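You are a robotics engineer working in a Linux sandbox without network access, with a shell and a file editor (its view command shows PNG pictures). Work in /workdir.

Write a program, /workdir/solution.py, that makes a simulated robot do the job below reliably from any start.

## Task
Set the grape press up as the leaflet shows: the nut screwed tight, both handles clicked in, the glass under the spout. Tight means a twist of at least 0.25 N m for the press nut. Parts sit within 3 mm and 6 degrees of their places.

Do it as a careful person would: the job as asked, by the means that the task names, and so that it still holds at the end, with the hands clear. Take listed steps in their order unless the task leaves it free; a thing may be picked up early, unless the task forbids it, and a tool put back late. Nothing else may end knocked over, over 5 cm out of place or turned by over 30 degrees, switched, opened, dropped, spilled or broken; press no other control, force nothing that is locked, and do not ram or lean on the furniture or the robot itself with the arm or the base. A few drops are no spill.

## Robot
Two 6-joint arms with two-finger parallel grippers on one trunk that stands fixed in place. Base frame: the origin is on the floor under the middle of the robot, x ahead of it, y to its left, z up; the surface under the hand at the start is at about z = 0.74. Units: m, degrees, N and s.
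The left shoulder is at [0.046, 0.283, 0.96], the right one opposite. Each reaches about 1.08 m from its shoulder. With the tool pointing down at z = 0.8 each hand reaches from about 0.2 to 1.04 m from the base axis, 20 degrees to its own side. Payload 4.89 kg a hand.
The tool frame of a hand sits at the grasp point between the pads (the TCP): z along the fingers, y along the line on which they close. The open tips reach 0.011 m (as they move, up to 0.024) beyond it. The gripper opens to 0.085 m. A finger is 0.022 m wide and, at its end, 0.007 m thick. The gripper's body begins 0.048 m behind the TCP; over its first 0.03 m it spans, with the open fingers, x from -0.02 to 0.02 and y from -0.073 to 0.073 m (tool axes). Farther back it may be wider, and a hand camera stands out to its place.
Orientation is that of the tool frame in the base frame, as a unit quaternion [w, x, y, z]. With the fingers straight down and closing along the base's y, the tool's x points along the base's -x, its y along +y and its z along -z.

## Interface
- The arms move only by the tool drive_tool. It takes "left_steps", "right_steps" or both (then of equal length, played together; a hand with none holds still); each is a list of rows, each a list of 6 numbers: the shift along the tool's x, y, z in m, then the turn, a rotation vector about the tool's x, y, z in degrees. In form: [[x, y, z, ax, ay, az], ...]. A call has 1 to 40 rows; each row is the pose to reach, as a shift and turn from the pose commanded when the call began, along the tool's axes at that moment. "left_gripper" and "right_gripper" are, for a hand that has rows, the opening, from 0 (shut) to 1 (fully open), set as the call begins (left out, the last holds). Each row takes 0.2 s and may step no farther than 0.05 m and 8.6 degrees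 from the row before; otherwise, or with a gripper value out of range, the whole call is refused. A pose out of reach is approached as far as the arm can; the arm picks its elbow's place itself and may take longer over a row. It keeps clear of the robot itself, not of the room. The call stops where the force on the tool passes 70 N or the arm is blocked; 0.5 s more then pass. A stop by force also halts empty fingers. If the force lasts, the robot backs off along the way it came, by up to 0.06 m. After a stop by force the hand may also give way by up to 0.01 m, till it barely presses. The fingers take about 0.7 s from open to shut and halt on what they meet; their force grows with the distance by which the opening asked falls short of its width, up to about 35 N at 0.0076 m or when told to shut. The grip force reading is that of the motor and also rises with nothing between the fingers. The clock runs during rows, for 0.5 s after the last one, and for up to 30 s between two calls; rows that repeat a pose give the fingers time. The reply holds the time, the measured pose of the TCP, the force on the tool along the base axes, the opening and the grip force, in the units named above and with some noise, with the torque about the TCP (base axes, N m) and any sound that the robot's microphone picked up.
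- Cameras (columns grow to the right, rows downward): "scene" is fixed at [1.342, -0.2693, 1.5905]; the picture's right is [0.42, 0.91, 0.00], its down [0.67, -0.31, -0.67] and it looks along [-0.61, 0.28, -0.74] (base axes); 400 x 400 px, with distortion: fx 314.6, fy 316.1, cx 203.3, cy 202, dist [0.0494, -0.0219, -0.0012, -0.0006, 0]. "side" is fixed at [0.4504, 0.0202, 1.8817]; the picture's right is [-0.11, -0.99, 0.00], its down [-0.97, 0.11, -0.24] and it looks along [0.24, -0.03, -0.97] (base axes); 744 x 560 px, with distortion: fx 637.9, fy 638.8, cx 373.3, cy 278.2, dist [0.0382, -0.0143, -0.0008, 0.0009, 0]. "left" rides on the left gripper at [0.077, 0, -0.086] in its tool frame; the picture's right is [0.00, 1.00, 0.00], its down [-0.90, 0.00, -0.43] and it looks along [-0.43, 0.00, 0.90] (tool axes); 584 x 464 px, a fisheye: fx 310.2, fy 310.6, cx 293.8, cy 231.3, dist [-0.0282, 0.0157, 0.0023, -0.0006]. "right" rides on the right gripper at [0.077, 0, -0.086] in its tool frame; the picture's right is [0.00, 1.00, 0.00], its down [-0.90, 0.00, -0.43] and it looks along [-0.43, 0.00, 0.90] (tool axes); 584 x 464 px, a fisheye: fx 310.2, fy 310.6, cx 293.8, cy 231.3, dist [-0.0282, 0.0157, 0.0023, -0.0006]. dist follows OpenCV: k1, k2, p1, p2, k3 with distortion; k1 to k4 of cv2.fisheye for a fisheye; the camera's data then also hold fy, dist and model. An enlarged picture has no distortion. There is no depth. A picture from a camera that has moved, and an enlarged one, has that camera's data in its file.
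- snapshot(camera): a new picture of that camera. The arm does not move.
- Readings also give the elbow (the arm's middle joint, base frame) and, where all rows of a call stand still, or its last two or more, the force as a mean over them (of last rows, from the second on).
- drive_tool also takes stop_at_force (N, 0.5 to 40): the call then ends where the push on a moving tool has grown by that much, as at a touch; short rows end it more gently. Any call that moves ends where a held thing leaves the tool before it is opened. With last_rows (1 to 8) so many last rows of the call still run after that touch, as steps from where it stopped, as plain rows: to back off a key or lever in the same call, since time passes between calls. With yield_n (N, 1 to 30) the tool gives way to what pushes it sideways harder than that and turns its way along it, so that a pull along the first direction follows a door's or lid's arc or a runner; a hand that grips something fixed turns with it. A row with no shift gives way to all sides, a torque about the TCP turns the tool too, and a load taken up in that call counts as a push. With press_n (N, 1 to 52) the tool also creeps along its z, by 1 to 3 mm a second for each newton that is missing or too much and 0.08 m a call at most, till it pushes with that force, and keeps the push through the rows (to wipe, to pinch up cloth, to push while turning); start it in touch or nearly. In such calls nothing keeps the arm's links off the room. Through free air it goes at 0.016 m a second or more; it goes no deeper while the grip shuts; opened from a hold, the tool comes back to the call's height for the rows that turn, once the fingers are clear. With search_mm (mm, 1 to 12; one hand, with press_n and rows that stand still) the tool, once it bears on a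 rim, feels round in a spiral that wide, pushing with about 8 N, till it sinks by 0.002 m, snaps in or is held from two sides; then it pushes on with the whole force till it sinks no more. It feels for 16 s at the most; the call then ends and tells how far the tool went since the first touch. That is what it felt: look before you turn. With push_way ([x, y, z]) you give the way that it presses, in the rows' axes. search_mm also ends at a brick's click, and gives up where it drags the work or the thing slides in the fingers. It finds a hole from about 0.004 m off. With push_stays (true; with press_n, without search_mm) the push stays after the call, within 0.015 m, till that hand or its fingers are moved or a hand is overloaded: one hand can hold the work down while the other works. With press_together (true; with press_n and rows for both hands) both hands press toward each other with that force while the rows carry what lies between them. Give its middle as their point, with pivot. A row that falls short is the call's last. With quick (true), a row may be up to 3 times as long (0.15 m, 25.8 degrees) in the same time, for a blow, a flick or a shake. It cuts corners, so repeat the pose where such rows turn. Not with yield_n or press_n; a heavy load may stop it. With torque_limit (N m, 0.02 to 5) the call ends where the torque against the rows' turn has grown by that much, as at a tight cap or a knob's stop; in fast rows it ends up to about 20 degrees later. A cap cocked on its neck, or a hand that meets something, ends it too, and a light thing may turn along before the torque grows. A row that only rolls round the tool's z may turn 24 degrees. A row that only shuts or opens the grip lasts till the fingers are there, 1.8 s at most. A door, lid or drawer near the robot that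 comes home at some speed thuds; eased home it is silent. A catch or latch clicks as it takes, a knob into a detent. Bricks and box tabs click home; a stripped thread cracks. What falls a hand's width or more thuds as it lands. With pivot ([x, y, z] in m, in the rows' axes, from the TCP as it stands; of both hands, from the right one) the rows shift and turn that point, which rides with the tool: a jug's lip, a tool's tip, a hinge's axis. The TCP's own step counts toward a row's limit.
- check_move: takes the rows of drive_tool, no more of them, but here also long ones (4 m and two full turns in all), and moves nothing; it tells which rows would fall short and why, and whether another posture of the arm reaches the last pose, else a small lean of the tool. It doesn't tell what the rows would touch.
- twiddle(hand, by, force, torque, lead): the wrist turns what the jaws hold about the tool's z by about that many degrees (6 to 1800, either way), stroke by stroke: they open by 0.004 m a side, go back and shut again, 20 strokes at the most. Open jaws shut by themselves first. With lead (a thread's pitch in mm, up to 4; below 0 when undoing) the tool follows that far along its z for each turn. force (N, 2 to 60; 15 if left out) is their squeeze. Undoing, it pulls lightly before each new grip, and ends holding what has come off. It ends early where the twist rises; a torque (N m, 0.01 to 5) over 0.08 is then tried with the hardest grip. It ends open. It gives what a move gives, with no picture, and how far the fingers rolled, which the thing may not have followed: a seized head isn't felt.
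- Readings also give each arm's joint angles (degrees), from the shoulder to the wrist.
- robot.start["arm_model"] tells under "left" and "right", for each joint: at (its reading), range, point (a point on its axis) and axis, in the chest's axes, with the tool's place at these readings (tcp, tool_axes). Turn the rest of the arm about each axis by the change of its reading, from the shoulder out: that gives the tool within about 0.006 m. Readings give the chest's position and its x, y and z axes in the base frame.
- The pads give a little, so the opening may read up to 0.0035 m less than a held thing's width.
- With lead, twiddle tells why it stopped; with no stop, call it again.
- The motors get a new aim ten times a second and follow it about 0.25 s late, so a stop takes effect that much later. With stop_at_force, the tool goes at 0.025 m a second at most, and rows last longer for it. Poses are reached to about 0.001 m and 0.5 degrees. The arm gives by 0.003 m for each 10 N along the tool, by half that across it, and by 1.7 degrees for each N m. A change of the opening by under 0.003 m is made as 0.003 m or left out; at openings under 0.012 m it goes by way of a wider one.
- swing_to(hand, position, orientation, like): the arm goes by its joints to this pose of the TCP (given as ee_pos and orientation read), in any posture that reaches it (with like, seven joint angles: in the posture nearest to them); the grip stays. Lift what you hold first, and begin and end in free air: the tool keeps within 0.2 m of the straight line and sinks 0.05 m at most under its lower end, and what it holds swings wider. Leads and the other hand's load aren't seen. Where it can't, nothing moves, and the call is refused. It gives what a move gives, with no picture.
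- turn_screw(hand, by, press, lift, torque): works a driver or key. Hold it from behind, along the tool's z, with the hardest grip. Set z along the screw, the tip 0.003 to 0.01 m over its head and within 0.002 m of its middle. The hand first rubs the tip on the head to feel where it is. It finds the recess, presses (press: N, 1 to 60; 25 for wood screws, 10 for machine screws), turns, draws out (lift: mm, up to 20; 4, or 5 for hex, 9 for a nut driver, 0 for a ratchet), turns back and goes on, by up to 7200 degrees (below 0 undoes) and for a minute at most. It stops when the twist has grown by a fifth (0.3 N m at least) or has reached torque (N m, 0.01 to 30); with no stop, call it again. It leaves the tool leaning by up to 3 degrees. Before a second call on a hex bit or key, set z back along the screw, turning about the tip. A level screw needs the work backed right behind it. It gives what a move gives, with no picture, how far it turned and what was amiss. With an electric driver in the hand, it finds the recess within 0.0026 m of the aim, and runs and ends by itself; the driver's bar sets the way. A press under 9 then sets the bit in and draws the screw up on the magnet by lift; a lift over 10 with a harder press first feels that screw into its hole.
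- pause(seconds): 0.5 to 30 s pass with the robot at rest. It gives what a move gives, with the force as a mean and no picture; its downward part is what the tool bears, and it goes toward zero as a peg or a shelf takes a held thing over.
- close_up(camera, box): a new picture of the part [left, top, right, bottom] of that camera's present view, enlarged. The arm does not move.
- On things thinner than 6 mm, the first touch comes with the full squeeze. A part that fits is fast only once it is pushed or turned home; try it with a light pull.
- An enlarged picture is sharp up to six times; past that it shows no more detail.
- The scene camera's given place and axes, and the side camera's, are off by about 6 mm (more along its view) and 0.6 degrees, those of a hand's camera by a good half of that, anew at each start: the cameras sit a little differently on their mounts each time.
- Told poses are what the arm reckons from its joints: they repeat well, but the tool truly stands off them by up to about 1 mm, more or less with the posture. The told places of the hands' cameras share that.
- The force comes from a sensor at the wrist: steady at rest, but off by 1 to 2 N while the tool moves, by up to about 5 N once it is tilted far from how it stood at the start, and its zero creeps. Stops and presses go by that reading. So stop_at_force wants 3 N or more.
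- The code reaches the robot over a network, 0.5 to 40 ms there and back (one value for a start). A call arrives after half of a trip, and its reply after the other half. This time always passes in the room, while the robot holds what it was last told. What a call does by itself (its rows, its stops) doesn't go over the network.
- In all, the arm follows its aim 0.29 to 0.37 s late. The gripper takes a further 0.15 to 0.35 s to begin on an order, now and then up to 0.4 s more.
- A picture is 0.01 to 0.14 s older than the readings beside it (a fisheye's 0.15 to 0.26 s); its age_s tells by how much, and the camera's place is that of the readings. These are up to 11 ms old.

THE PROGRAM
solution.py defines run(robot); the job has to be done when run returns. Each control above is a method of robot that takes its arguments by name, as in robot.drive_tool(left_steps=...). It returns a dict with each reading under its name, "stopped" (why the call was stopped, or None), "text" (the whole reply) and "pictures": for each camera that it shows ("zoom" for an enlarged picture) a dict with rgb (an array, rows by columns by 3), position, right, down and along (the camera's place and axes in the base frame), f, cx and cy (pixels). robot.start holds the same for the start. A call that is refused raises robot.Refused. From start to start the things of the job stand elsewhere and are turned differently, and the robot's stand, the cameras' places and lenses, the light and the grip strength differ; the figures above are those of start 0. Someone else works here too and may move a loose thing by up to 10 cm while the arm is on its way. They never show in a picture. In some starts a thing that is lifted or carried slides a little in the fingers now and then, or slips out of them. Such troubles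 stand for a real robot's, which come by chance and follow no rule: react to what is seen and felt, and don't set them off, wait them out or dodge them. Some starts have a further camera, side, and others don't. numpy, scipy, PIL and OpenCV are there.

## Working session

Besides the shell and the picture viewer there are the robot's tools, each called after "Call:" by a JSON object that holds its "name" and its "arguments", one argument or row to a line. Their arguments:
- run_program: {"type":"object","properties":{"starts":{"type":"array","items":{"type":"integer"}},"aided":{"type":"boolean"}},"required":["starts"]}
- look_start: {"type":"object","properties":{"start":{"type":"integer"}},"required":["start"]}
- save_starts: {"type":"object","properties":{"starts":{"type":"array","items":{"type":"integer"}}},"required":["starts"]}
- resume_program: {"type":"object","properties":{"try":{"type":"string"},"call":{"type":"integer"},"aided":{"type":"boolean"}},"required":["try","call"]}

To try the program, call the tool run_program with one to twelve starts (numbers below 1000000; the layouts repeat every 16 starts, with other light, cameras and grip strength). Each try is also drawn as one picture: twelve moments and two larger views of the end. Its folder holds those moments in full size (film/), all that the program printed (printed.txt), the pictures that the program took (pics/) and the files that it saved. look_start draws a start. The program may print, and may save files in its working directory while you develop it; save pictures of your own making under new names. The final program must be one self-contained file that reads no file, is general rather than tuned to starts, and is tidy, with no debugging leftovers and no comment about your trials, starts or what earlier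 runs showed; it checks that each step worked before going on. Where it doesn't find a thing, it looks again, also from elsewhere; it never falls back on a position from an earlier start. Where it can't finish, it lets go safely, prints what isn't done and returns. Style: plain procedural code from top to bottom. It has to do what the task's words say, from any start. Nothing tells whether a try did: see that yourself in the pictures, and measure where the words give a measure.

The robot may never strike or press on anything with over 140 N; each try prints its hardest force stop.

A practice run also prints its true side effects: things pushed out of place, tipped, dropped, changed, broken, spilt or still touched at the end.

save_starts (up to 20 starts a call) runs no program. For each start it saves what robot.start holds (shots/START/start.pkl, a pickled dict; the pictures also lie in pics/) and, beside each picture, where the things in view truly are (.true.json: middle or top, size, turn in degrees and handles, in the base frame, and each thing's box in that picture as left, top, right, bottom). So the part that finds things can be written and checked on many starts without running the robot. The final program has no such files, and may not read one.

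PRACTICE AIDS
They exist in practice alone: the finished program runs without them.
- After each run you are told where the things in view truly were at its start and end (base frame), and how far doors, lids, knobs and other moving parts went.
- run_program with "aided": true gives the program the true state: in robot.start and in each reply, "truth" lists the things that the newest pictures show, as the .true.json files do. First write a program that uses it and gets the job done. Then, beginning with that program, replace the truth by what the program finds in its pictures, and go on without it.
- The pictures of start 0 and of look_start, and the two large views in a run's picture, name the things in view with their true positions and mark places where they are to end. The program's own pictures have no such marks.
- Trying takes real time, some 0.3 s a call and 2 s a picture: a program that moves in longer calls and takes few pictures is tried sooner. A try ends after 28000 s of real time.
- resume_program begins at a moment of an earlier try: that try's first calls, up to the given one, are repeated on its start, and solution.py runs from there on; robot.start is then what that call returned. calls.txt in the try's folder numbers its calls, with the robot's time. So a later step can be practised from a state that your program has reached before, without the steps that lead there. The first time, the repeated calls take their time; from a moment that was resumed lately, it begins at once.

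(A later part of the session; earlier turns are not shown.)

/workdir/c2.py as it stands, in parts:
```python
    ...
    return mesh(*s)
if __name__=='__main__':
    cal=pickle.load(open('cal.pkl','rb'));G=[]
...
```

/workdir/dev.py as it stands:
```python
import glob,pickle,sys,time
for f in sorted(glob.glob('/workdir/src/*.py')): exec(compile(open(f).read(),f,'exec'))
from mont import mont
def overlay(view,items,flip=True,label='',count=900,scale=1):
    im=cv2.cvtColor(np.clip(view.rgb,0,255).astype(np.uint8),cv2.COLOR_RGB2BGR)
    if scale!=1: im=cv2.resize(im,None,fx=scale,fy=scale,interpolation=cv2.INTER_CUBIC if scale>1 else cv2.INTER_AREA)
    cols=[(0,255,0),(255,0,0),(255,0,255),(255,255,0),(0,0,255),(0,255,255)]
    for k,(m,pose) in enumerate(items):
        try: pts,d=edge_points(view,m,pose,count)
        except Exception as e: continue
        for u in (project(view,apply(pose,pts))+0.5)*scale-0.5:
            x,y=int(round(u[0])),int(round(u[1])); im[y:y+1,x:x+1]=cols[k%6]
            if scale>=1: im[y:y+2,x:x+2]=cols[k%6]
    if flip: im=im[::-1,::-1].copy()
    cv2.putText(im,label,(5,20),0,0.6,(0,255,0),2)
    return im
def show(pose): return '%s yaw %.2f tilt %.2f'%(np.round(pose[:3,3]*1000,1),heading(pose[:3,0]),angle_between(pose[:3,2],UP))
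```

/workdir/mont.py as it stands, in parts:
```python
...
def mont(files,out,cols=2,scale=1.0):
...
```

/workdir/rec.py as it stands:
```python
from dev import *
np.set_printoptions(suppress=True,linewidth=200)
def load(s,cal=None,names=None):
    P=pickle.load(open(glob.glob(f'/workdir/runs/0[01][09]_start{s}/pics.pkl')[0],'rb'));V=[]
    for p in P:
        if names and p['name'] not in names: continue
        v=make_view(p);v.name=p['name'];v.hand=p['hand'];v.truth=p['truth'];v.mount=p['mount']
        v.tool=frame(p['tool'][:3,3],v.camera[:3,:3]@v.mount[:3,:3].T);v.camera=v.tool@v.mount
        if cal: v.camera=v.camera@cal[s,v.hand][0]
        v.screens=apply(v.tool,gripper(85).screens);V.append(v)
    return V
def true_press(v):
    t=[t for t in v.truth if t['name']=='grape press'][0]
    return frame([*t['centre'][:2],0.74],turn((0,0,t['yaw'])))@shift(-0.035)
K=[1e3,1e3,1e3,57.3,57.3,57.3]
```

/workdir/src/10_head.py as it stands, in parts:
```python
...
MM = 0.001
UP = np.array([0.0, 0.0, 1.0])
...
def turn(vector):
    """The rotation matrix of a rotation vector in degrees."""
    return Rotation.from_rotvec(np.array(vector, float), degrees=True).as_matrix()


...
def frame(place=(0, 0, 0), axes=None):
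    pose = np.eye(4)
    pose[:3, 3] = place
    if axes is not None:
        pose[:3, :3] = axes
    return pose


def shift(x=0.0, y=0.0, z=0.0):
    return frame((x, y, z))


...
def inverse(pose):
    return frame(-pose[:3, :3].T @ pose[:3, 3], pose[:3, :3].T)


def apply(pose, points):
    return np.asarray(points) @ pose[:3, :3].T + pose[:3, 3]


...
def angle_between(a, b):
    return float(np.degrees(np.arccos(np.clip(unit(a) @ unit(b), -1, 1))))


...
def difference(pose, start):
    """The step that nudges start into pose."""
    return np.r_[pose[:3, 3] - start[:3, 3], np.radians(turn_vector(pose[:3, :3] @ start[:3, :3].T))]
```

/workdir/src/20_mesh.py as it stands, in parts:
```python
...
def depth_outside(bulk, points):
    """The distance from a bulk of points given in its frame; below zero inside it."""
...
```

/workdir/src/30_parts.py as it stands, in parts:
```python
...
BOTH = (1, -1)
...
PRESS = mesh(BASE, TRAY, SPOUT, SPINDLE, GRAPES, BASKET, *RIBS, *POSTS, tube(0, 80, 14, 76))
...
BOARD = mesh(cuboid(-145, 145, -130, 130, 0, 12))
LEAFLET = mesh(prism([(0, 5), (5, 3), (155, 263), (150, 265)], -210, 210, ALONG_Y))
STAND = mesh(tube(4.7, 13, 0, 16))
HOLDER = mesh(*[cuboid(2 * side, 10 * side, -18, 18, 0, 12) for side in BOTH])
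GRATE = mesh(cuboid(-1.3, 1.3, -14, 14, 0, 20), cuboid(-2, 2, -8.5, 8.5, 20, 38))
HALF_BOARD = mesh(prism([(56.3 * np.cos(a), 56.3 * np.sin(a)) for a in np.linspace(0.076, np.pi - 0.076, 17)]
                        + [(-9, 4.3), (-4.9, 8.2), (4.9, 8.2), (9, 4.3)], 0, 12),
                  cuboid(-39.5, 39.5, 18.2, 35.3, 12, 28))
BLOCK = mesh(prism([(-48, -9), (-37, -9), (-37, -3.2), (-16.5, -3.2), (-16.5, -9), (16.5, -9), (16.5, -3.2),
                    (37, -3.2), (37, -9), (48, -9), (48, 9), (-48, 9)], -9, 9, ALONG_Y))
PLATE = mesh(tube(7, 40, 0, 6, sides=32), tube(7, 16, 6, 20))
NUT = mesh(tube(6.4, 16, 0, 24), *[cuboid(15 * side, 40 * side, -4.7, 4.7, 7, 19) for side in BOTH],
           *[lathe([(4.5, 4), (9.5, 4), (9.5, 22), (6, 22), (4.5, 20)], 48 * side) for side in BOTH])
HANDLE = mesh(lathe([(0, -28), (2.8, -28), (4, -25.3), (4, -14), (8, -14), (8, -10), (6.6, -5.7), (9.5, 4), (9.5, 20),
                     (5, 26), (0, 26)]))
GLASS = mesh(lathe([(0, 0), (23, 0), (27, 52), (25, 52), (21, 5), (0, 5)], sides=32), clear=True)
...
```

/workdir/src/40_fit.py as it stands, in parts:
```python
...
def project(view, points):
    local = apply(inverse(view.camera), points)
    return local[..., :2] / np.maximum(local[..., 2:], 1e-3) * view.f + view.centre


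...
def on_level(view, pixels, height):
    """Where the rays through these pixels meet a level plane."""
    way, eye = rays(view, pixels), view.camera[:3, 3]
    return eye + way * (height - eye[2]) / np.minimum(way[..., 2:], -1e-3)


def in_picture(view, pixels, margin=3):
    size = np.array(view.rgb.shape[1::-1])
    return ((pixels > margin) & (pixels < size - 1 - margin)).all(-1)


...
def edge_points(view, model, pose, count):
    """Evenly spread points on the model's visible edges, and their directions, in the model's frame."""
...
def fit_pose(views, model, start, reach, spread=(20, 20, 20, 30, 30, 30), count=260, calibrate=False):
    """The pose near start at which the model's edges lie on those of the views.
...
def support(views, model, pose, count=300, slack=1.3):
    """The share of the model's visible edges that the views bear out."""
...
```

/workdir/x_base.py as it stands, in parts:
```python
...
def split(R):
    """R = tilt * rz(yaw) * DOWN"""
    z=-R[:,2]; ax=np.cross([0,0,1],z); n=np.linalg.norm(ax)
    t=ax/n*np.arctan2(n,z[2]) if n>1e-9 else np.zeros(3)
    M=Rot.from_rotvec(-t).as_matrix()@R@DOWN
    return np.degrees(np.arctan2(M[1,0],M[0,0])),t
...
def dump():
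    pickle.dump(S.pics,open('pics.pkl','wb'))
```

View /workdir/v/a.png

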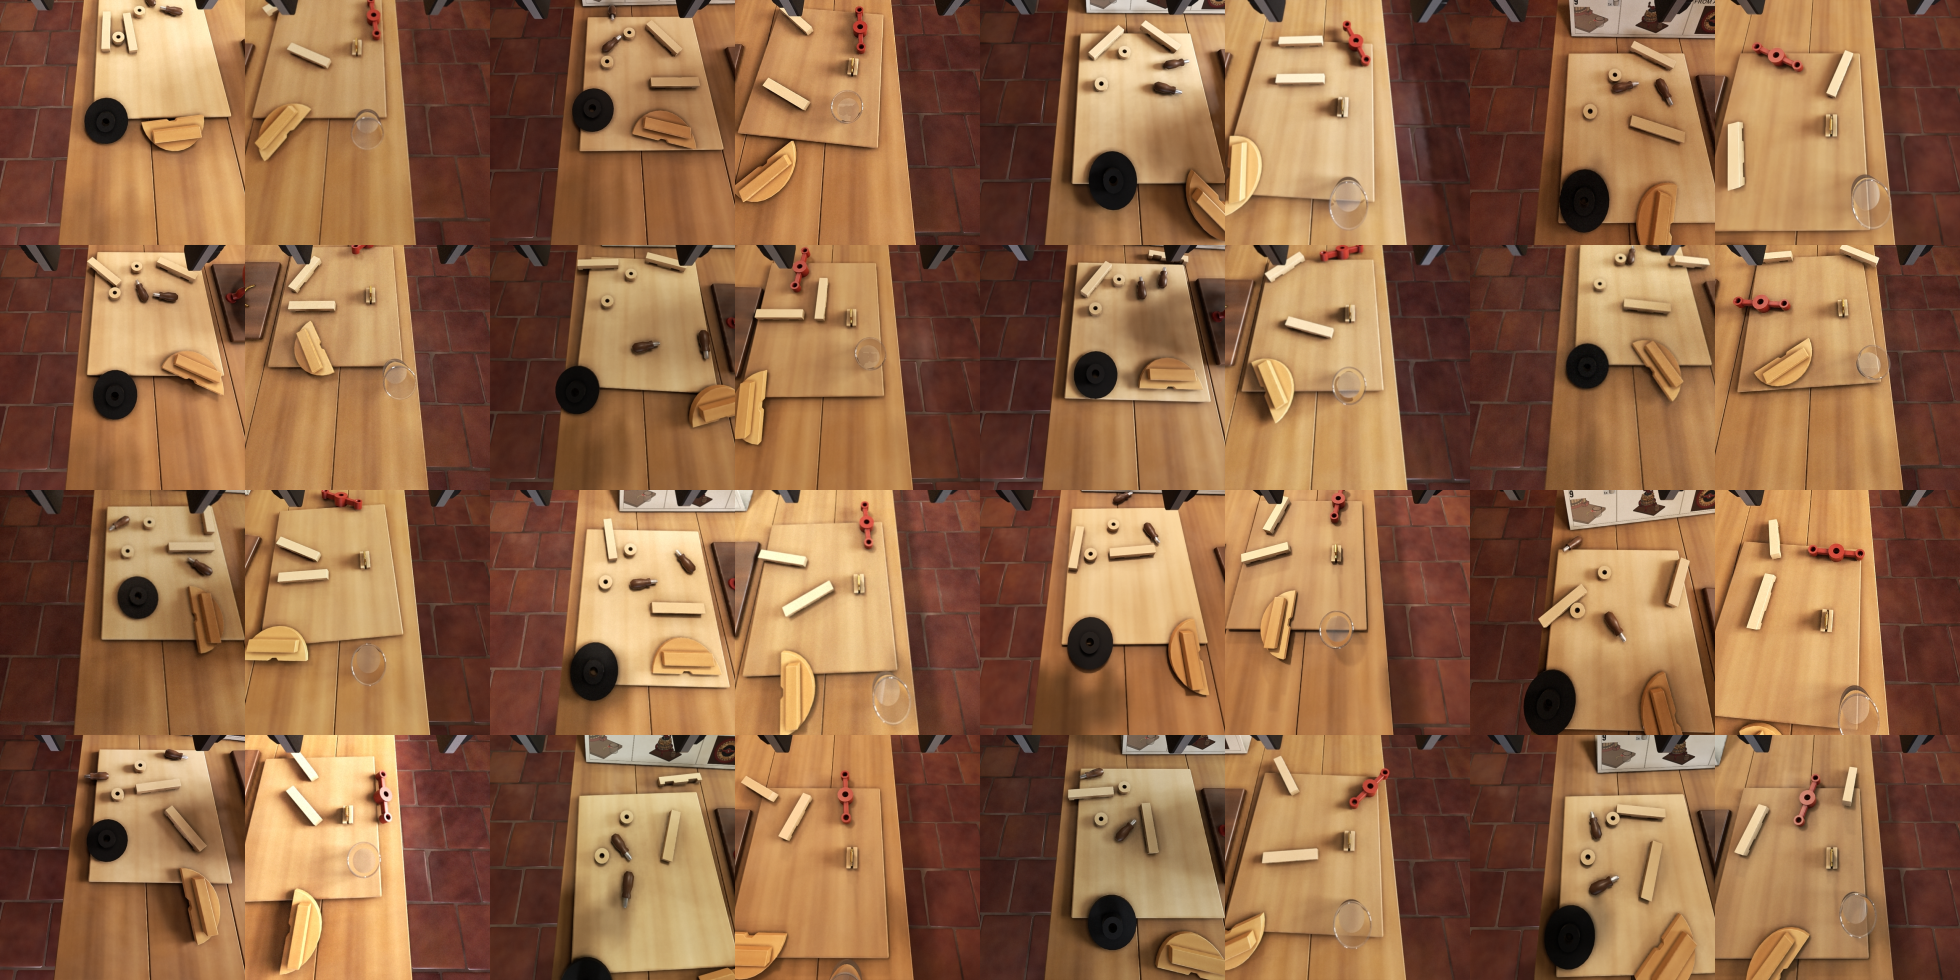

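```bash
cd /workdir && cat > src/45_search.py <<'EOF'
# ---------------------------------------------------------------- searching pictures for things

BINS = 8
LEVEL = 0.005


def thin_edges(view):
    """The pixels on a picture's edges, the edges' directions there and their strengths from 0 to 1."""
    xx, xy, yy = (cv2.GaussianBlur((a * b).sum(2), (0, 0), 1.0)
                  for a, b in ((view.dx, view.dx), (view.dx, view.dy), (view.dy, view.dy)))
    size = np.hypot(xx - yy, 2 * xy) ** 0.5
    angle = 0.5 * np.arctan2(2 * xy, xx - yy)
    normal = np.dstack([np.cos(angle), np.sin(angle)])
    pixels = np.indices(size.shape, np.float32)[::-1].transpose(1, 2, 0)
    beside = np.maximum(*(cv2.remap(size, pixels + side * normal, None, cv2.INTER_LINEAR) for side in BOTH))
    keep = (size >= beside) & (size > 0.6 * view.floor) & (size > 0.3 * cv2.dilate(size, np.ones((9, 9), np.uint8)))
    return pixels[keep], normal[keep][:, ::-1] * (1, -1), size[keep] ** 2 / (size[keep] ** 2 + (1.5 * view.floor) ** 2)


def edge_volume(views, low, high, cell):
    """How well the views agree on a level edge, by height, direction and place within a box."""
    shape = np.ceil((high - low)[:2] / cell).astype(int)
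    heights = np.arange(low[2], high[2] + LEVEL, LEVEL)
    total = np.zeros((len(heights), BINS, *shape), np.float32)
    seen = np.zeros((len(heights), 1, *shape), np.float32)
    places = np.indices(shape).transpose(1, 2, 0) * cell + low[:2]
    for view in views:
        pixels, tangents, strength = thin_edges(view)
        way = on_level(view, pixels + tangents, low[2]) - on_level(view, pixels, low[2])
        bins = np.arctan2(way[:, 1], way[:, 0]) * BINS / np.pi
        for level, height in enumerate(heights):
            cells = np.round((on_level(view, pixels, height) - low)[:, :2] / cell).astype(int)
            inside = ((cells >= 0) & (cells < shape)).all(1)
            marks = np.zeros((BINS, *shape), np.float32)
            for near in (np.floor(bins), np.floor(bins) + 1):
                share = strength * np.minimum(1.4 * (1 - np.abs(bins - near)), 1)
                np.maximum.at(marks, (near[inside].astype(int) % BINS, *cells[inside].T), share[inside].astype(np.float32))
            marks = np.array([np.minimum(2.2 * cv2.GaussianBlur(mark, (0, 0), 1.0), 1) for mark in marks])
            total[level] += np.maximum(marks - 0.5 * np.roll(marks, BINS // 2, 0), 0)
            seen[level] += in_picture(view, project(view, np.dstack([places, np.full(shape, height)])))
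    return Record(marks=(250 * total / (seen + 0.7)).astype(np.uint16), low=low, cell=cell)


def top_outline(model, axes, count):
    """Points and directions on the nearly level edges that the model, turned so, shows from above."""
    above = Record(camera=frame((0, 0, 3), turn((180, 0, 0))), f=8000, centre=np.array([1000, 1000]),
                   rgb=np.empty((2000, 2000, 0)), screens=np.zeros((0, 3, 3)))
    points, directions = edge_points(above, model, frame(axes=axes), 30 * count)
    chosen = np.linspace(0, len(points) - 1, count).astype(int)
    return points[chosen], directions[chosen]


def best_matches(volume, kind, floors, count):
    """The poses of a kind, resting at one of the floors' heights, that match the volume best."""
    levels, _, rows, columns = volume.marks.shape
    border = int(2 * kind.model.radius / volume.cell) + 2
    marks = np.pad(volume.marks, ((0, 0), (0, 0), (border, border + 1), (border, 0))).reshape(levels, BINS, -1)
    width = columns + border
    best, winner, poses = np.zeros(rows * width, np.uint16), np.zeros(rows * width, np.uint16), []
    step = np.degrees(1.7 * volume.cell / kind.model.radius)
    leans = [(np.eye(3), floor) for floor in floors]
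    leans += [(turn((0, 0, way)) @ turn((lean, 0, 0)) @ turn((0, 0, -way)), min(floors))
              for lean in kind.leans for way in range(0, 360, 45)]
    for rest, period in kind.rests:
        points, directions = top_outline(kind.model, rest, 64)
        for yaw, (lean, floor) in product(np.arange(0, period, step), leans):
            axes = turn((0, 0, yaw)) @ lean @ rest
            pose = frame(-axes @ kind.model.middle * (1, 1, 0) + (floor - (kind.model.corners @ axes[2]).min()) * UP, axes)
            at, way = apply(pose, points), directions @ axes.T
            offsets = (np.round(at[:, :2] / volume.cell).astype(int) + border) @ (width, 1)
            heights = np.round((at[:, 2] - volume.low[2]) / LEVEL).astype(int)
            bins = np.round(np.arctan2(way[:, 1], way[:, 0]) * BINS / np.pi).astype(int) % BINS
            score = np.zeros(rows * width, np.uint16)
            for height, direction, offset in zip(heights, bins, offsets):
                if 0 <= height < levels:
                    score += marks[height, direction, offset:offset + len(score)]
            winner[score > best] = len(poses)
            np.maximum(best, score, out=best)
            poses.append(pose)
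    best, winner = best.reshape(rows, width)[:, :columns].copy(), winner.reshape(rows, width)
    matches = []
    for _ in range(count):
        row, column = np.unravel_index(best.argmax(), best.shape)
        matches.append(shift(*(volume.low[:2] + volume.cell * np.array([row, column]))) @ poses[winner[row, column]])
        cv2.circle(best, (int(column), int(row)), 6, 0, -1)
    return matches


EOF
cat >> src/30_parts.py <<'EOF'
def make_kind(name, model, count=1, rests=((0, 0, 360),), leans=()):
    """A sort of thing. A rest is a way of lying: turns about x and y, and after what turn it looks the same."""
    return Record(name=name, model=model, count=count, leans=leans,
                  rests=[(turn((x, y, 0)), period) for x, y, period in rests])


EOF
cat > d1.py <<'EOF'
from rec import *
KINDS=[make_kind('brass grate',GRATE,1,((0,0,180),)),
make_kind('half round board',HALF_BOARD,2,leans=(10,20)),
make_kind('notched block',BLOCK,4,((0,0,180),(90,0,360)),(10,)),
make_kind('thrust plate',PLATE,1,((0,0,1),),(9,17)),
make_kind('press nut',NUT,1,((0,0,180),),(12,25)),
make_kind('press handle',HANDLE,2,((0,90,360),),(18,)),
make_kind('tasting glass',GLASS,1,((0,0,1),),(12,25)),
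make_kind('stand',STAND,2,((0,0,1),)),
make_kind('parts board',BOARD,2,((0,0,180),)),
make_kind('press leaflet',LEAFLET,1)]
cal=pickle.load(open('cal.pkl','rb'))
def truths(V):
    T={}
    for v in V:
        for t in v.truth: T[t['name'],tuple(t['centre'])]=t
    return list(T.values())
if __name__=='__main__':
  for s in map(int,sys.argv[1:]):
    V=load(s,cal,names=['survey']);T=truths(V);py=cal[s,'left'][1][1,3]
    for h,sd in(('left',1),('right',-1)):
        vs=[v for v in V if v.hand==h];t=time.time()
        y0,y1=sorted((py+sd*0.05,py+sd*0.57))
        vol=edge_volume(vs,np.array([0.36,y0,0.74]),np.array([1.08,y1,0.81]),0.002);print('==',s,h,'vol %.1f'%(time.time()-t))
        for k in KINDS:
            t=time.time();c=best_matches(vol,k,(0.74,0.752),5);t1=time.time()-t;out=[]
            for q in c:
                q2=fit_pose(vs,k.model,q,0.004,(5,5,5,10,10,10),150);sp=support(vs,k.model,q2)
                m=apply(q2,k.model.middle);d=min([np.linalg.norm((m-tt['centre'])[:2]) for tt in T if k.name in tt['name']]+[9])
                out.append('%.2f%s'%(sp,'*%d'%(d*1000) if d<0.03 else '  '))
            print('  %-18s %.1f %.1f'%(k.name,t1,time.time()-t-t1),' '.join(out),flush=True)
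EOF
python d1.py 0 5
```

```text
== 0 left vol 1.4
  brass grate        0.0 0.1 0.31   0.29   0.33   0.33   0.34  
  half round board   1.1 0.1 0.78*0 0.27   0.24   0.26   0.28  
  notched block      0.6 0.1 0.83*1 0.34   0.82*0 0.23   0.35  
  thrust plate       0.0 0.1 0.69*0 0.31   0.27   0.31   0.31  
  press nut          0.6 0.1 0.30   0.21   0.28   0.24   0.18  
  press handle       0.2 0.1 0.19   0.25   0.32   0.12   0.21  
  tasting glass      0.0 0.1 0.40   0.30   0.36   0.21   0.28  
  stand              0.0 0.1 0.86   0.80   0.39   0.29   0.25  
  parts board        0.3 0.2 0.69*0 0.55   0.39   0.42*9 0.48  
  press leaflet      0.3 0.1 0.57   0.38   0.38   0.38   0.46  
== 0 right vol 1.2
  brass grate        0.0 0.1 0.29   0.44   0.33   0.31   0.31  
  half round board   1.1 0.2 0.79*0 0.70*1 0.61*2 0.27   0.27  
  notched block      0.6 0.2 0.82*0 0.82*0 0.50*21 0.43   0.47  
  thrust plate       0.0 0.2 0.18   0.27   0.15   0.17   0.18  
  press nut          0.6 0.2 0.72*0 0.21   0.32*11 0.17   0.19  
  press handle       0.2 0.2 0.41   0.33   0.32   0.35   0.34  
  tasting glass      0.0 0.2 0.57*1 0.31*10 0.33*6 0.24*12 0.22*19
  stand              0.0 0.1 0.37   0.32   0.24   0.43   0.36  
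  parts board        0.3 0.2 0.66*0 0.58   0.44   0.46*29 0.40*13
  press leaflet      0.4 0.1 0.58   0.71   0.59   0.58   0.68  
== 5 left vol 1.1
  brass grate        0.0 0.1 0.42   0.37   0.43   0.30   0.43  
  half round board   1.1 0.1 0.82*0 0.22   0.28   0.23   0.26  
  notched block      0.6 0.1 0.84*1 0.73*3 0.57*16 0.60   0.60*12
  thrust plate       0.0 0.2 0.66*0 0.18   0.21   0.24   0.41  
  press nut          0.6 0.2 0.29   0.17   0.18   0.26   0.18  
  press handle       0.2 0.2 0.70*0 0.73*0 0.40   0.41*20 0.46  
  tasting glass      0.0 0.1 0.23   0.34   0.23   0.19   0.35  
  stand              0.0 0.1 0.84   0.81   0.37   0.30   0.29  
  parts board        0.3 0.2 0.70*1 0.38   0.42   0.35   0.50*15
  press leaflet      0.4 0.1 0.34   0.40   0.53   0.34   0.38  
== 5 right vol 1.1
  brass grate        0.0 0.2 0.38   0.38   0.47   0.35   0.58*1
  half round board   1.2 0.2 0.85*0 0.83*1 0.26   0.27   0.64*4
  notched block      0.6 0.2 0.72*3 0.87*1 0.59*8 0.63*5 0.44  
  thrust plate       0.0 0.2 0.31   0.18   0.18   0.18   0.21  
  press nut          0.5 0.2 0.77*1 0.25   0.26   0.29   0.34*5
  press handle       0.2 0.2 0.43   0.40   0.40   0.41   0.36  
  tasting glass      0.0 0.2 0.64*1 0.37*7 0.30*7 0.39*6 0.30*10
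  stand              0.0 0.1 0.33   0.42   0.27   0.30   0.30  
  parts board        0.2 0.2 0.77*1 0.50   0.43*23 0.52*23 0.47*9
  press leaflet      0.4 0.1 0.75   0.59   0.67   0.58   0.68  
```

```bash
cd /workdir && cat > d2.py <<'EOF'
from d1 import *
s=0;V=load(s,cal,names=['survey']);py=cal[s,'left'][1][1,3];ims=[]
for h,sd in(('left',1),('right',-1)):
    vs=[v for v in V if v.hand==h]
    y0,y1=sorted((py+sd*0.05,py+sd*0.57))
    vol=edge_volume(vs,np.array([0.36,y0,0.74]),np.array([1.08,y1,0.81]),0.002)
    for l in (2,4,6):
        im=cv2.cvtColor(vol.marks[l].max(0).astype(np.uint8),cv2.COLOR_GRAY2BGR)
        for q in best_matches(vol,KINDS[5 if sd>0 else 0],(0.74,0.752),5): 
            c=(q[:2,3]-vol.low[:2])/0.002;cv2.circle(im,(int(c[1]),int(c[0])),2,(0,0,255),-1)
        ims.append(im[::-1,::-1].copy())
mont(ims,'v/a.png',6,1.2)
v=[v for v in V if v.hand=='left'][3];px,tg,st=thin_edges(v);im=np.zeros_like(v.rgb);im[px[:,1].astype(int),px[:,0].astype(int)]=st[:,None]*255
mont([cv2.cvtColor(v.rgb,cv2.COLOR_RGB2BGR)[::-1,::-1].copy(),im[::-1,::-1].copy()],'v/b.png',2,1.4)
EOF
python d2.py
```

```text
(no output)
```

View /workdir/v/a.png

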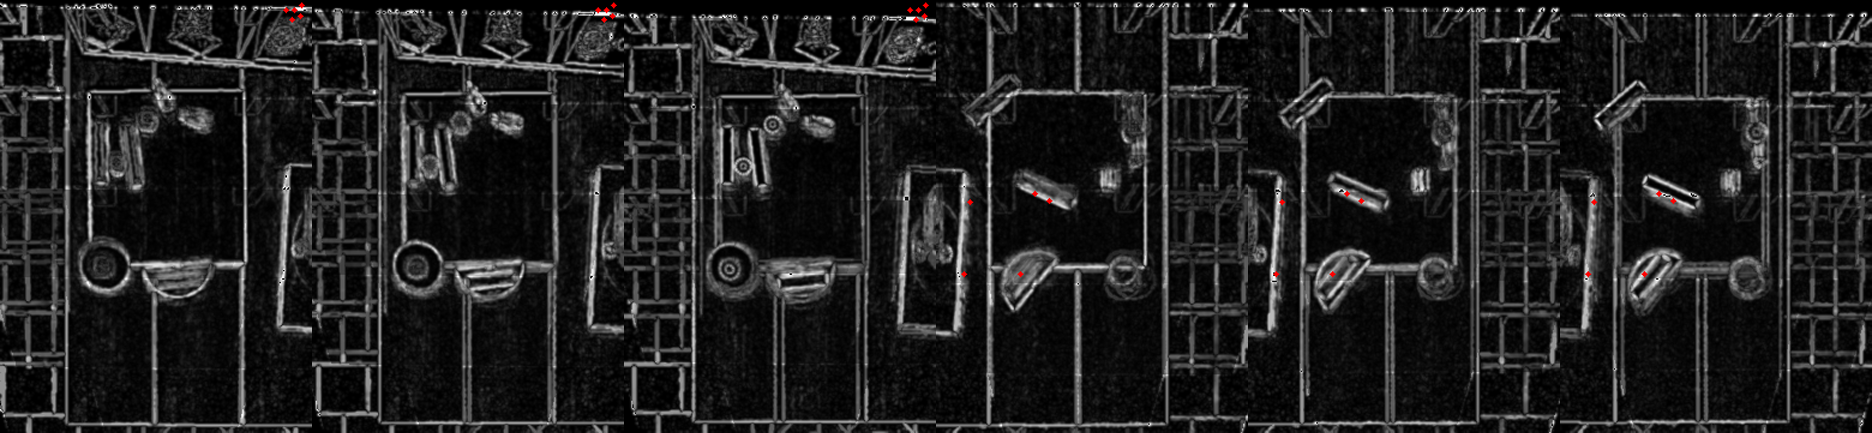

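View /workdir/v/b.png

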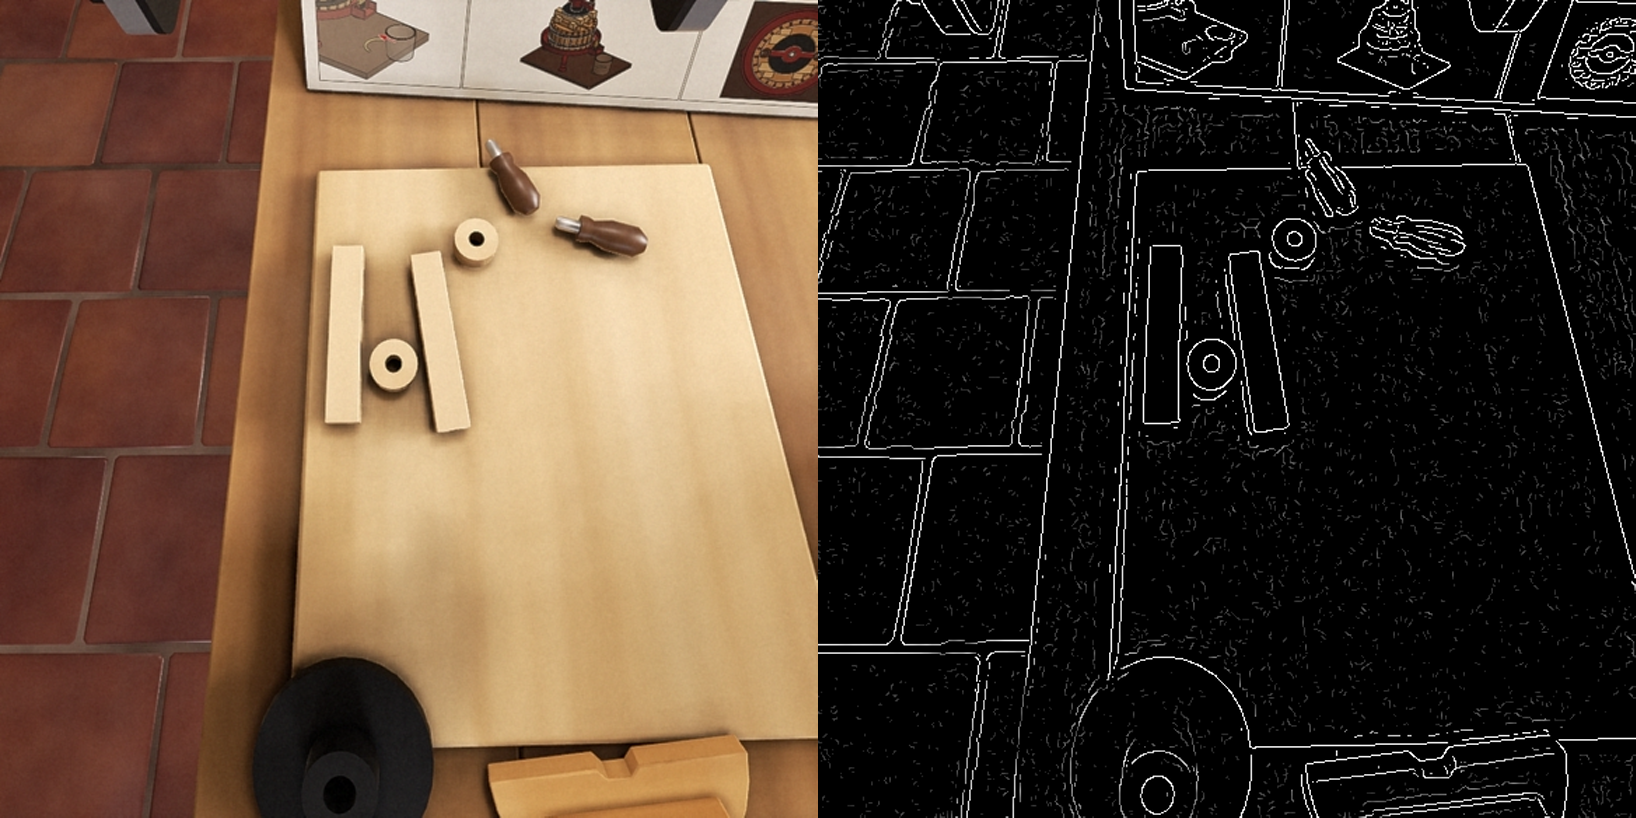

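```bash
cd /workdir && python - <<'EOF'
s=open('src/45_search.py').read()
s=s.replace('''def edge_volume(views, low, high, cell):
    """How well the views agree on a level edge, by height, direction and place within a box."""''','''def open_ground(view, things):
    """A mask of the pixels that neither the fingers nor these things cover."""
    mask = np.zeros(view.rgb.shape[:2], np.uint8)
    mask[4:-4, 4:-4] = 1
    for triangles in [view.screens] + [apply(thing.pose, thing.model.triangles) for thing in things]:
        ahead = (apply(inverse(view.camera), triangles)[..., 2] > 0.02).all(1)
        for corners in project(view, triangles[ahead]).astype(np.int32):
            cv2.fillConvexPoly(mask, corners, 0)
    return cv2.erode(mask, np.ones((7, 7), np.uint8))


def edge_volume(views, low, high, cell, covers=()):
    """How well the views agree on a level edge, by height, direction and place within a box."""''')
s=s.replace('''        pixels, tangents, strength = thin_edges(view)
''','''        mask = open_ground(view, covers)
        pixels, tangents, strength = thin_edges(view, mask)
''')
s=s.replace('''            seen[level] += in_picture(view, project(view, np.dstack([places, np.full(shape, height)])))
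''','''            at = project(view, np.dstack([places, np.full(shape, height)])).astype(np.float32)
            seen[level] += cv2.remap(mask, at, None, cv2.INTER_NEAREST)
''')
s=s.replace("def thin_edges(view):","def thin_edges(view, mask):")
s=s.replace("    keep = (size >= beside) & (size > 0.6 * view.floor) & (size > 0.3 * cv2.dilate(size, np.ones((9, 9), np.uint8)))\n",
"    around = cv2.dilate(size, np.ones((9, 9), np.uint8))\n    keep = (mask > 0) & (size >= beside) & (size > 0.6 * view.floor) & (size > 0.3 * around)\n")
s=s.replace("(250 * total / (seen + 0.7))","(200 * total / (seen + 0.7))")
s=s.replace("for rest, period in kind.rests:","for rest, first, last in kind.rests:").replace("np.arange(0, period, step)","np.arange(first, last, step)")
s=s.rstrip('\n')+'''


def erase(volume, thing):
    """Take a thing's own edges out of the volume."""
    cells = np.round((apply(thing.pose, thing.model.corners) - volume.low)[:, 1::-1] / volume.cell).astype(np.int32)
    mask = cv2.fillConvexPoly(np.ones(volume.marks.shape[2:], np.uint8), cv2.convexHull(cells), 0)
    volume.marks *= mask


def views_of(views, model, pose):
    return [view for view in views if in_picture(view, project(view, apply(pose, model.middle)), -20)]


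def pick_out(views, volume, kind, floors, count, others):
    """Up to count things of a kind that the views bear out and that don't run into the others."""
    fits = []
    for match in best_matches(volume, kind, floors, 3 + 2 * count):
        near = views_of(views, kind.model, match) if kind.model.radius < 0.1 else views
        pose = fit_pose(near, kind.model, match, 2 * volume.cell, (5, 5, 5, 10, 10, 10) if kind.leans else (9, 9, 1, 0.2, 0.2, 5))
        fits.append(Record(kind=kind, model=kind.model, pose=pose, support=support(near, kind.model, pose)))
    found = []
    for thing in sorted(fits, key=lambda thing: -thing.support):
        if len(found) < count and thing.support > kind.least and not any(
                overlap(thing, other) for other in [*others, *found]):
            found.append(thing)
    return found


def overlap(thing, other):
    """Whether a good share of the thing lies within the other's box."""
    local = apply(inverse(other.pose) @ thing.pose, thing.model.skin)
    inside = np.min([depth_outside(bulk, apply(inverse(bulk.pose), local)) for bulk in other.model.bulks], 0)
    return (inside < (2 * MM if other.model is thing.model else -2 * MM)).mean() > 0.2
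'''
open('src/45_search.py','w').write(s)
s=open('src/30_parts.py').read()
s=s[:s.index('def make_kind')]+'''def make_kind(name, model, count=1, rests=((0, 0, 0, 360),), leans=(), least=0.5):
    """A sort of thing. A rest is a way of lying: turns about x and y, and the range of headings to try."""
    return Record(name=name, model=model, count=count, leans=leans, least=least,
                  rests=[(turn((x, y, 0)), first, last) for x, y, first, last in rests])
'''
open('src/30_parts.py','w').write(s)
EOF
cat > d1.py <<'EOF'
from rec import *
KINDS=[
make_kind('half round board',HALF_BOARD,2,leans=(10,20)),
make_kind('thrust plate',PLATE,1,((0,0,0,1),),(9,17)),
make_kind('press nut',NUT,1,((0,0,0,180),),(12,25)),
make_kind('stand',STAND,2,((0,0,0,1),)),
make_kind('notched block',BLOCK,4,((0,0,0,180),(90,0,0,360)),(10,)),
make_kind('press handle',HANDLE,2,((0,90,0,360),),(18,)),
make_kind('brass grate',HOLDER,1,((0,0,0,180),),least=0.3),
make_kind('tasting glass',GLASS,1,((0,0,0,1),),(12,25),least=0.3)]
KB=make_kind('parts board',BOARD,2,((0,0,0,180),))
KL=make_kind('press leaflet',LEAFLET,1,((0,0,-30,30),))
KP=make_kind('grape press',PRESS,1,least=0.1)
cal=pickle.load(open('cal.pkl','rb'))
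def truths(V):
    T={}
    for v in V:
        for t in v.truth: T[t['name'],tuple(t['centre'])]=t
    return list(T.values())
def rep(things,T):
    for th in things:
        m=apply(th.pose,th.model.middle);c=[(np.linalg.norm((m-tt['centre'])[:2]),i) for i,tt in enumerate(T) if th.kind.name in tt['name']]
        d,i=min(c) if c else (9,0)
        bad=(d>0.004 or abs(angle_between(th.pose[:3,2],UP)-T[i]['tilt'])>4) and th.kind.name not in('stand',)
        print('%s %.2f%s'%(th.kind.name.split()[-1],th.support,' !![%s d=%.0f tilt %s]'%(show(th.pose),d*1000,T[i]['tilt']) if bad else ''),end='; ')
if __name__=='__main__':
  for s in map(int,sys.argv[1:]):
    t=time.time();V=load(s,cal,names=['survey','find']);T=truths(V);F=[v for v in V if v.name=='find'];V=[v for v in V if v.name=='survey'];print('\n==',s)
    for v in F:
        v.camera=v.tool@v.mount
        vol=edge_volume([v],np.array([0.35,-0.35,0.74]),np.array([1.0,0.35,0.89]),0.004)
        th=pick_out([v],vol,KP,(0.74,),1,[])
        print('press %.2f'%th[0].support,(difference(th[0].pose,true_press(v))*K).round(0)[[0,1,5]],end='; ')
    press=Record(model=PRESS,pose=cal[s,'left'][1]);py=press.pose[1,3]
    lo,hi=np.array([0.34,py-0.55,0.74]),np.array([1.1,py+0.55,0.81])
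    vol=edge_volume(V,lo,hi,0.003,[press])
    big=pick_out(V,vol,KL,(0.74,),1,[press]);boards=pick_out(V,vol,KB,(0.74,),2,[press]+big);rep(big+boards,T)
    vol=edge_volume(V,lo,hi,0.002,[press]+big);found=[]
    for k in KINDS:
        new=pick_out(V,vol,k,(0.74,0.752),k.count,[press]+big+boards+found)
        for th in new: erase(vol,th)
        found+=new;rep(new,T)
        if len(new)<k.count: print('MISSING',k.name,end='; ')
    print('%.1f s'%(time.time()-t),flush=True)
    pickle.dump([(th.kind.name,th.pose) for th in big+boards+found],open(f'found{s}.pkl','wb'))
EOF
export OMP_NUM_THREADS=1 OPENBLAS_NUM_THREADS=1; (python d1.py 0 1 2 3 4 5 6 7 > o1.txt 2>&1 &  python d1.py 8 9 10 11 12 13 14 15 > o2.txt 2>&1; wait); cat o1.txt o2.txt
```

```text
== 0
press 0.68 [3. 5. 0.]; press 0.57 [-1. -4.  0.]; leaflet 0.90 !![[980.5 211.3 738.9] yaw -4.48 tilt 0.21 d=18 tilt 0]; board 0.68; board 0.65; board 0.79; board 0.78; plate 0.69; nut 0.72; stand 0.85; stand 0.78; block 0.83 !![[818.4 331.7 761.5] yaw 7.58 tilt 7.83 d=1 tilt 0]; block 0.82; block 0.82 !![[823.  385.  761.2] yaw 0.03 tilt 4.44 d=1 tilt 0]; block 0.80; handle 0.82; handle 0.60 !![[919.4 284.6 753.4] yaw -152.65 tilt 81.37 d=1 tilt 90]; grate 0.71; glass 0.57; 18.7 s

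== 1
press 0.66 [  1. -10.   0.]; press 0.70 [-0.  1.  0.]; leaflet 0.82 !![[920.  169.8 736.4] yaw 0.99 tilt 0.11 d=17 tilt 0]; board 0.82; board 0.82; board 0.83; board 0.82; plate 0.73; nut 0.77; stand 0.82; stand 0.81; block 0.86; block 0.85; block 0.84 !![[ 854.1 -266.1  761.6] yaw 47.43 tilt 6.90 d=1 tilt 0]; block 0.82 !![[704.1 176.4 760.1] yaw 90.03 tilt 6.73 d=1 tilt 0]; handle 0.74; MISSING press handle; grate 0.72; glass 0.66; 15.3 s

== 2
press 0.66 [-5.  0.  0.]; press 0.69 [-0.  1.  0.]; leaflet 0.75 !![[888.6 230.9 737.3] yaw -0.24 tilt 0.13 d=19 tilt 0]; board 0.72; board 0.70; board 0.84; board 0.81; plate 0.77; nut 0.73; stand 0.81; stand 0.81; block 0.88 !![[ 804.1 -205.   760.2] yaw 91.69 tilt 4.83 d=2 tilt 0]; block 0.87; block 0.84 !![[ 715.1 -213.7  760.5] yaw 90.62 tilt 4.63 d=1 tilt 0]; block 0.79; handle 0.78; handle 0.77; grate 0.33 !![[ 748.  -104.4  754.6] yaw 87.79 tilt 0.02 d=213 tilt 0]; glass 0.62; 14.2 s

== 3
press 0.55 [-5.  5.  1.]; press 0.63 [0. 1. 0.]; leaflet 0.66 !![[819.9 289.4 737.4] yaw -0.74 tilt 0.16 d=19 tilt 0]; board 0.84; board 0.81; board 0.87; board 0.77; plate 0.68; nut 0.72; stand 0.85; stand 0.77; block 0.86; block 0.85; block 0.84; block 0.82; handle 0.74; handle 0.62; grate 0.71; glass 0.67; 15.4 s

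== 4
press 0.56 [-3. -7. -1.]; press 0.57 [-8.  1. -0.]; leaflet 0.83 !![[972.2  89.2 737.9] yaw 1.67 tilt 0.05 d=17 tilt 0]; board 0.72; board 0.71; board 0.82; board 0.78; plate 0.72; nut 0.78; stand 0.88; stand 0.82; block 0.89; block 0.83; block 0.83; block 0.82; handle 0.80; handle 0.71; grate 0.36 !![[ 695.2 -161.8  750.4] yaw 90.24 tilt 0.04 d=215 tilt 0]; glass 0.64; 15.6 s

== 5
press 0.61 [-5. -1. -1.]; press 0.68 [-2. -3.  1.]; leaflet 0.77 !![[927.4 133.3 738.8] yaw -1.25 tilt 0.07 d=19 tilt 0]; board 0.77; board 0.71; board 0.86; board 0.82; plate 0.68; nut 0.77; stand 0.82; stand 0.80; block 0.87; block 0.84; block 0.76; block 0.72 !![[ 771.5 -339.9  762.1] yaw 178.49 tilt 12.58 d=3 tilt 0]; handle 0.73; handle 0.70; grate 0.75; glass 0.64; 13.8 s

== 6
press 0.56 [-2. -5. -0.]; press 0.67 [ 1.  2. -0.]; leaflet 0.91 !![[925.7 284.  739.4] yaw -3.52 tilt 0.17 d=18 tilt 0]; board 0.82; board 0.69; board 0.81; board 0.78; plate 0.70; nut 0.65; stand 0.80; stand 0.78; block 0.87; block 0.79 !![[ 854.4 -109.3  760.4] yaw 130.70 tilt 4.58 d=0 tilt 0]; block 0.77; MISSING notched block; handle 0.74; handle 0.71; grate 0.34 !![[703.8 -62.6 750.3] yaw 90.25 tilt 0.03 d=202 tilt 0]; glass 0.60; 14.7 s

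== 7
press 0.66 [-3.  5.  0.]; press 0.58 [ 1. -5.  1.]; leaflet 0.90 !![[979.3 149.7 738.7] yaw -8.78 tilt 0.17 d=18 tilt 0]; board 0.75; board 0.64; board 0.82; board 0.78; plate 0.55; nut 0.78; stand 0.75; stand 0.73; block 0.86; block 0.84; block 0.83; block 0.81; handle 0.69; MISSING press handle; grate 0.73; glass 0.64; 15.1 s

== 8
press 0.75 [ 1. -1. -0.]; press 0.65 [-1. -5. -1.]; leaflet 0.81 !![[931.  225.  736.8] yaw -4.24 tilt 0.03 d=16 tilt 0]; board 0.81; board 0.74; board 0.85; board 0.70; plate 0.65; nut 0.75; stand 0.72; stand 0.70; block 0.84; block 0.82; block 0.79; block 0.79 !![[ 696.1 -173.8  760.7] yaw 94.63 tilt 5.95 d=1 tilt 0]; handle 0.67; handle 0.60; grate 0.75; glass 0.66; 18.9 s

== 9
press 0.69 [ 3. -5.  0.]; press 0.69 [ 3. -1. -0.]; leaflet 0.84 !![[862.6  83.1 739.1] yaw 0.23 tilt 0.08 d=18 tilt 0]; board 0.76; board 0.68; board 0.74; board 0.72; plate 0.68; nut 0.74; stand 0.76; stand 0.76; block 0.84; block 0.81; block 0.77; block 0.76; handle 0.67; handle 0.64; grate 0.44 !![[ 615.6 -201.5  738.2] yaw 91.17 tilt 0.06 d=216 tilt 0]; glass 0.60; 15.4 s

== 10
press 0.71 [ 1. -2. -0.]; press 0.68 [-3.  2. -0.]; leaflet 0.86 !![[923.2 133.  739.9] yaw -2.22 tilt 0.15 d=19 tilt 0]; board 0.71; board 0.67; board 0.86; board 0.83; plate 0.71; nut 0.79; stand 0.83; stand 0.81; block 0.89; block 0.87; block 0.86; block 0.80 !![[763.4 344.3 761.1] yaw 173.83 tilt 5.91 d=2 tilt 0]; handle 0.73; handle 0.62; grate 0.71; glass 0.67; 14.2 s

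== 11
press 0.66 [-4.  4.  0.]; press 0.66 [ 1. -2. -0.]; leaflet 0.76 !![[834.8 246.3 738.2] yaw 7.27 tilt 0.03 d=18 tilt 0]; board 0.77 !![[ 620.6 -228.6  742.3] yaw 175.93 tilt 0.19 d=4 tilt 0]; board 0.61; board 0.84 !![[ 415.4 -196.8  745.4] yaw -149.41 tilt 0.21 d=5 tilt 0]; board 0.65; plate 0.63; nut 0.78 !![[ 742.4 -313.8  757.2] yaw 84.80 tilt 0.69 d=5 tilt 0]; stand 0.64; stand 0.60; block 0.81 !![[ 649.2 -177.4  766.9] yaw 170.93 tilt 4.40 d=5 tilt 0]; block 0.73; block 0.70 !![[641.5 455.8 759.1] yaw 129.14 tilt 7.17 d=3 tilt 0]; block 0.64; handle 0.61; MISSING press handle; grate 0.41 !![[629.6 189.7 739. ] yaw 89.17 tilt 0.03 d=491 tilt 0]; glass 0.66 !![[ 497.8 -344.5  757.9] yaw -3.92 tilt 0.07 d=5 tilt 0]; 15.1 s

== 12
press 0.61 [-1. -3. -0.]; press 0.66 [ 2. -7. -0.]; leaflet 0.74 !![[925.3  67.8 738.7] yaw -7.88 tilt 0.21 d=22 tilt 0]; board 0.75; board 0.72; board 0.86; board 0.76; plate 0.71; nut 0.73; stand 0.84; stand 0.81; block 0.85; block 0.84; block 0.82; block 0.80 !![[ 830.2 -332.5  761.9] yaw 38.87 tilt 4.15 d=1 tilt 0]; handle 0.81; handle 0.73; grate 0.72; glass 0.60; 15.2 s

== 13
press 0.66 [1. 1. 0.]; press 0.70 [2. 3. 0.]; leaflet 0.72 !![[834.5 314.6 738. ] yaw -3.07 tilt 0.07 d=18 tilt 0]; board 0.88; board 0.78; board 0.83; board 0.80; plate 0.71; nut 0.77; stand 0.84; stand 0.78; block 0.85; block 0.85; block 0.78 !![[ 708.7 -138.5  761.4] yaw 158.12 tilt 4.22 d=1 tilt 0]; block 0.50 !![[706.9 261.4 765.4] yaw 0.31 tilt 1.40 d=90 tilt 0]; handle 0.72; handle 0.71; grate 0.73; glass 0.64; 14.3 s

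== 14
press 0.68 [-3. -2.  0.]; press 0.68 [ 1.  0. -0.]; leaflet 0.85 !![[872.6  50.6 738.5] yaw 0.39 tilt 0.06 d=17 tilt 0]; board 0.76; board 0.73; board 0.87; board 0.83; plate 0.71; nut 0.74; stand 0.76; stand 0.75; block 0.86; block 0.84; block 0.81; block 0.78 !![[685.4 218.6 761.3] yaw 3.47 tilt 5.98 d=1 tilt 0]; handle 0.77; handle 0.62; grate 0.37 !![[ 628.3 -213.4  750. ] yaw 87.43 tilt 0.06 d=203 tilt 0]; glass 0.64; 14.6 s

== 15
press 0.71 [-2.  2. -0.]; press 0.73 [-3.  1.  0.]; leaflet 0.91 !![[828.   86.2 739. ] yaw 2.42 tilt 0.14 d=19 tilt 0]; board 0.83; board 0.80; board 0.80; board 0.77; plate 0.73; nut 0.76; stand 0.90; stand 0.80; block 0.86; block 0.83; block 0.82; MISSING notched block; handle 0.75; handle 0.67; grate 0.75; glass 0.64; 15.0 s
```

```bash
cd /workdir && cat > d3.py <<'EOF'
from d1 import *
M={k.name:k.model for k in KINDS+[KB,KL]};ims=[]
for s in map(int,sys.argv[1:]):
    V=[v for v in load(s,cal,names=['survey']) if v.hand=='left'];F=pickle.load(open(f'found{s}.pkl','rb'))
    for v in V[2:4]:
        im=overlay(v,[(M[n],q) for n,q in F if M[n] is not BOARD],count=200,scale=1.3,label=str(s));ims.append(im[:450])
mont(ims,'v/a.png',2,1)
EOF
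python d3.py 1 7 13 0
```

```text
(no output)
```

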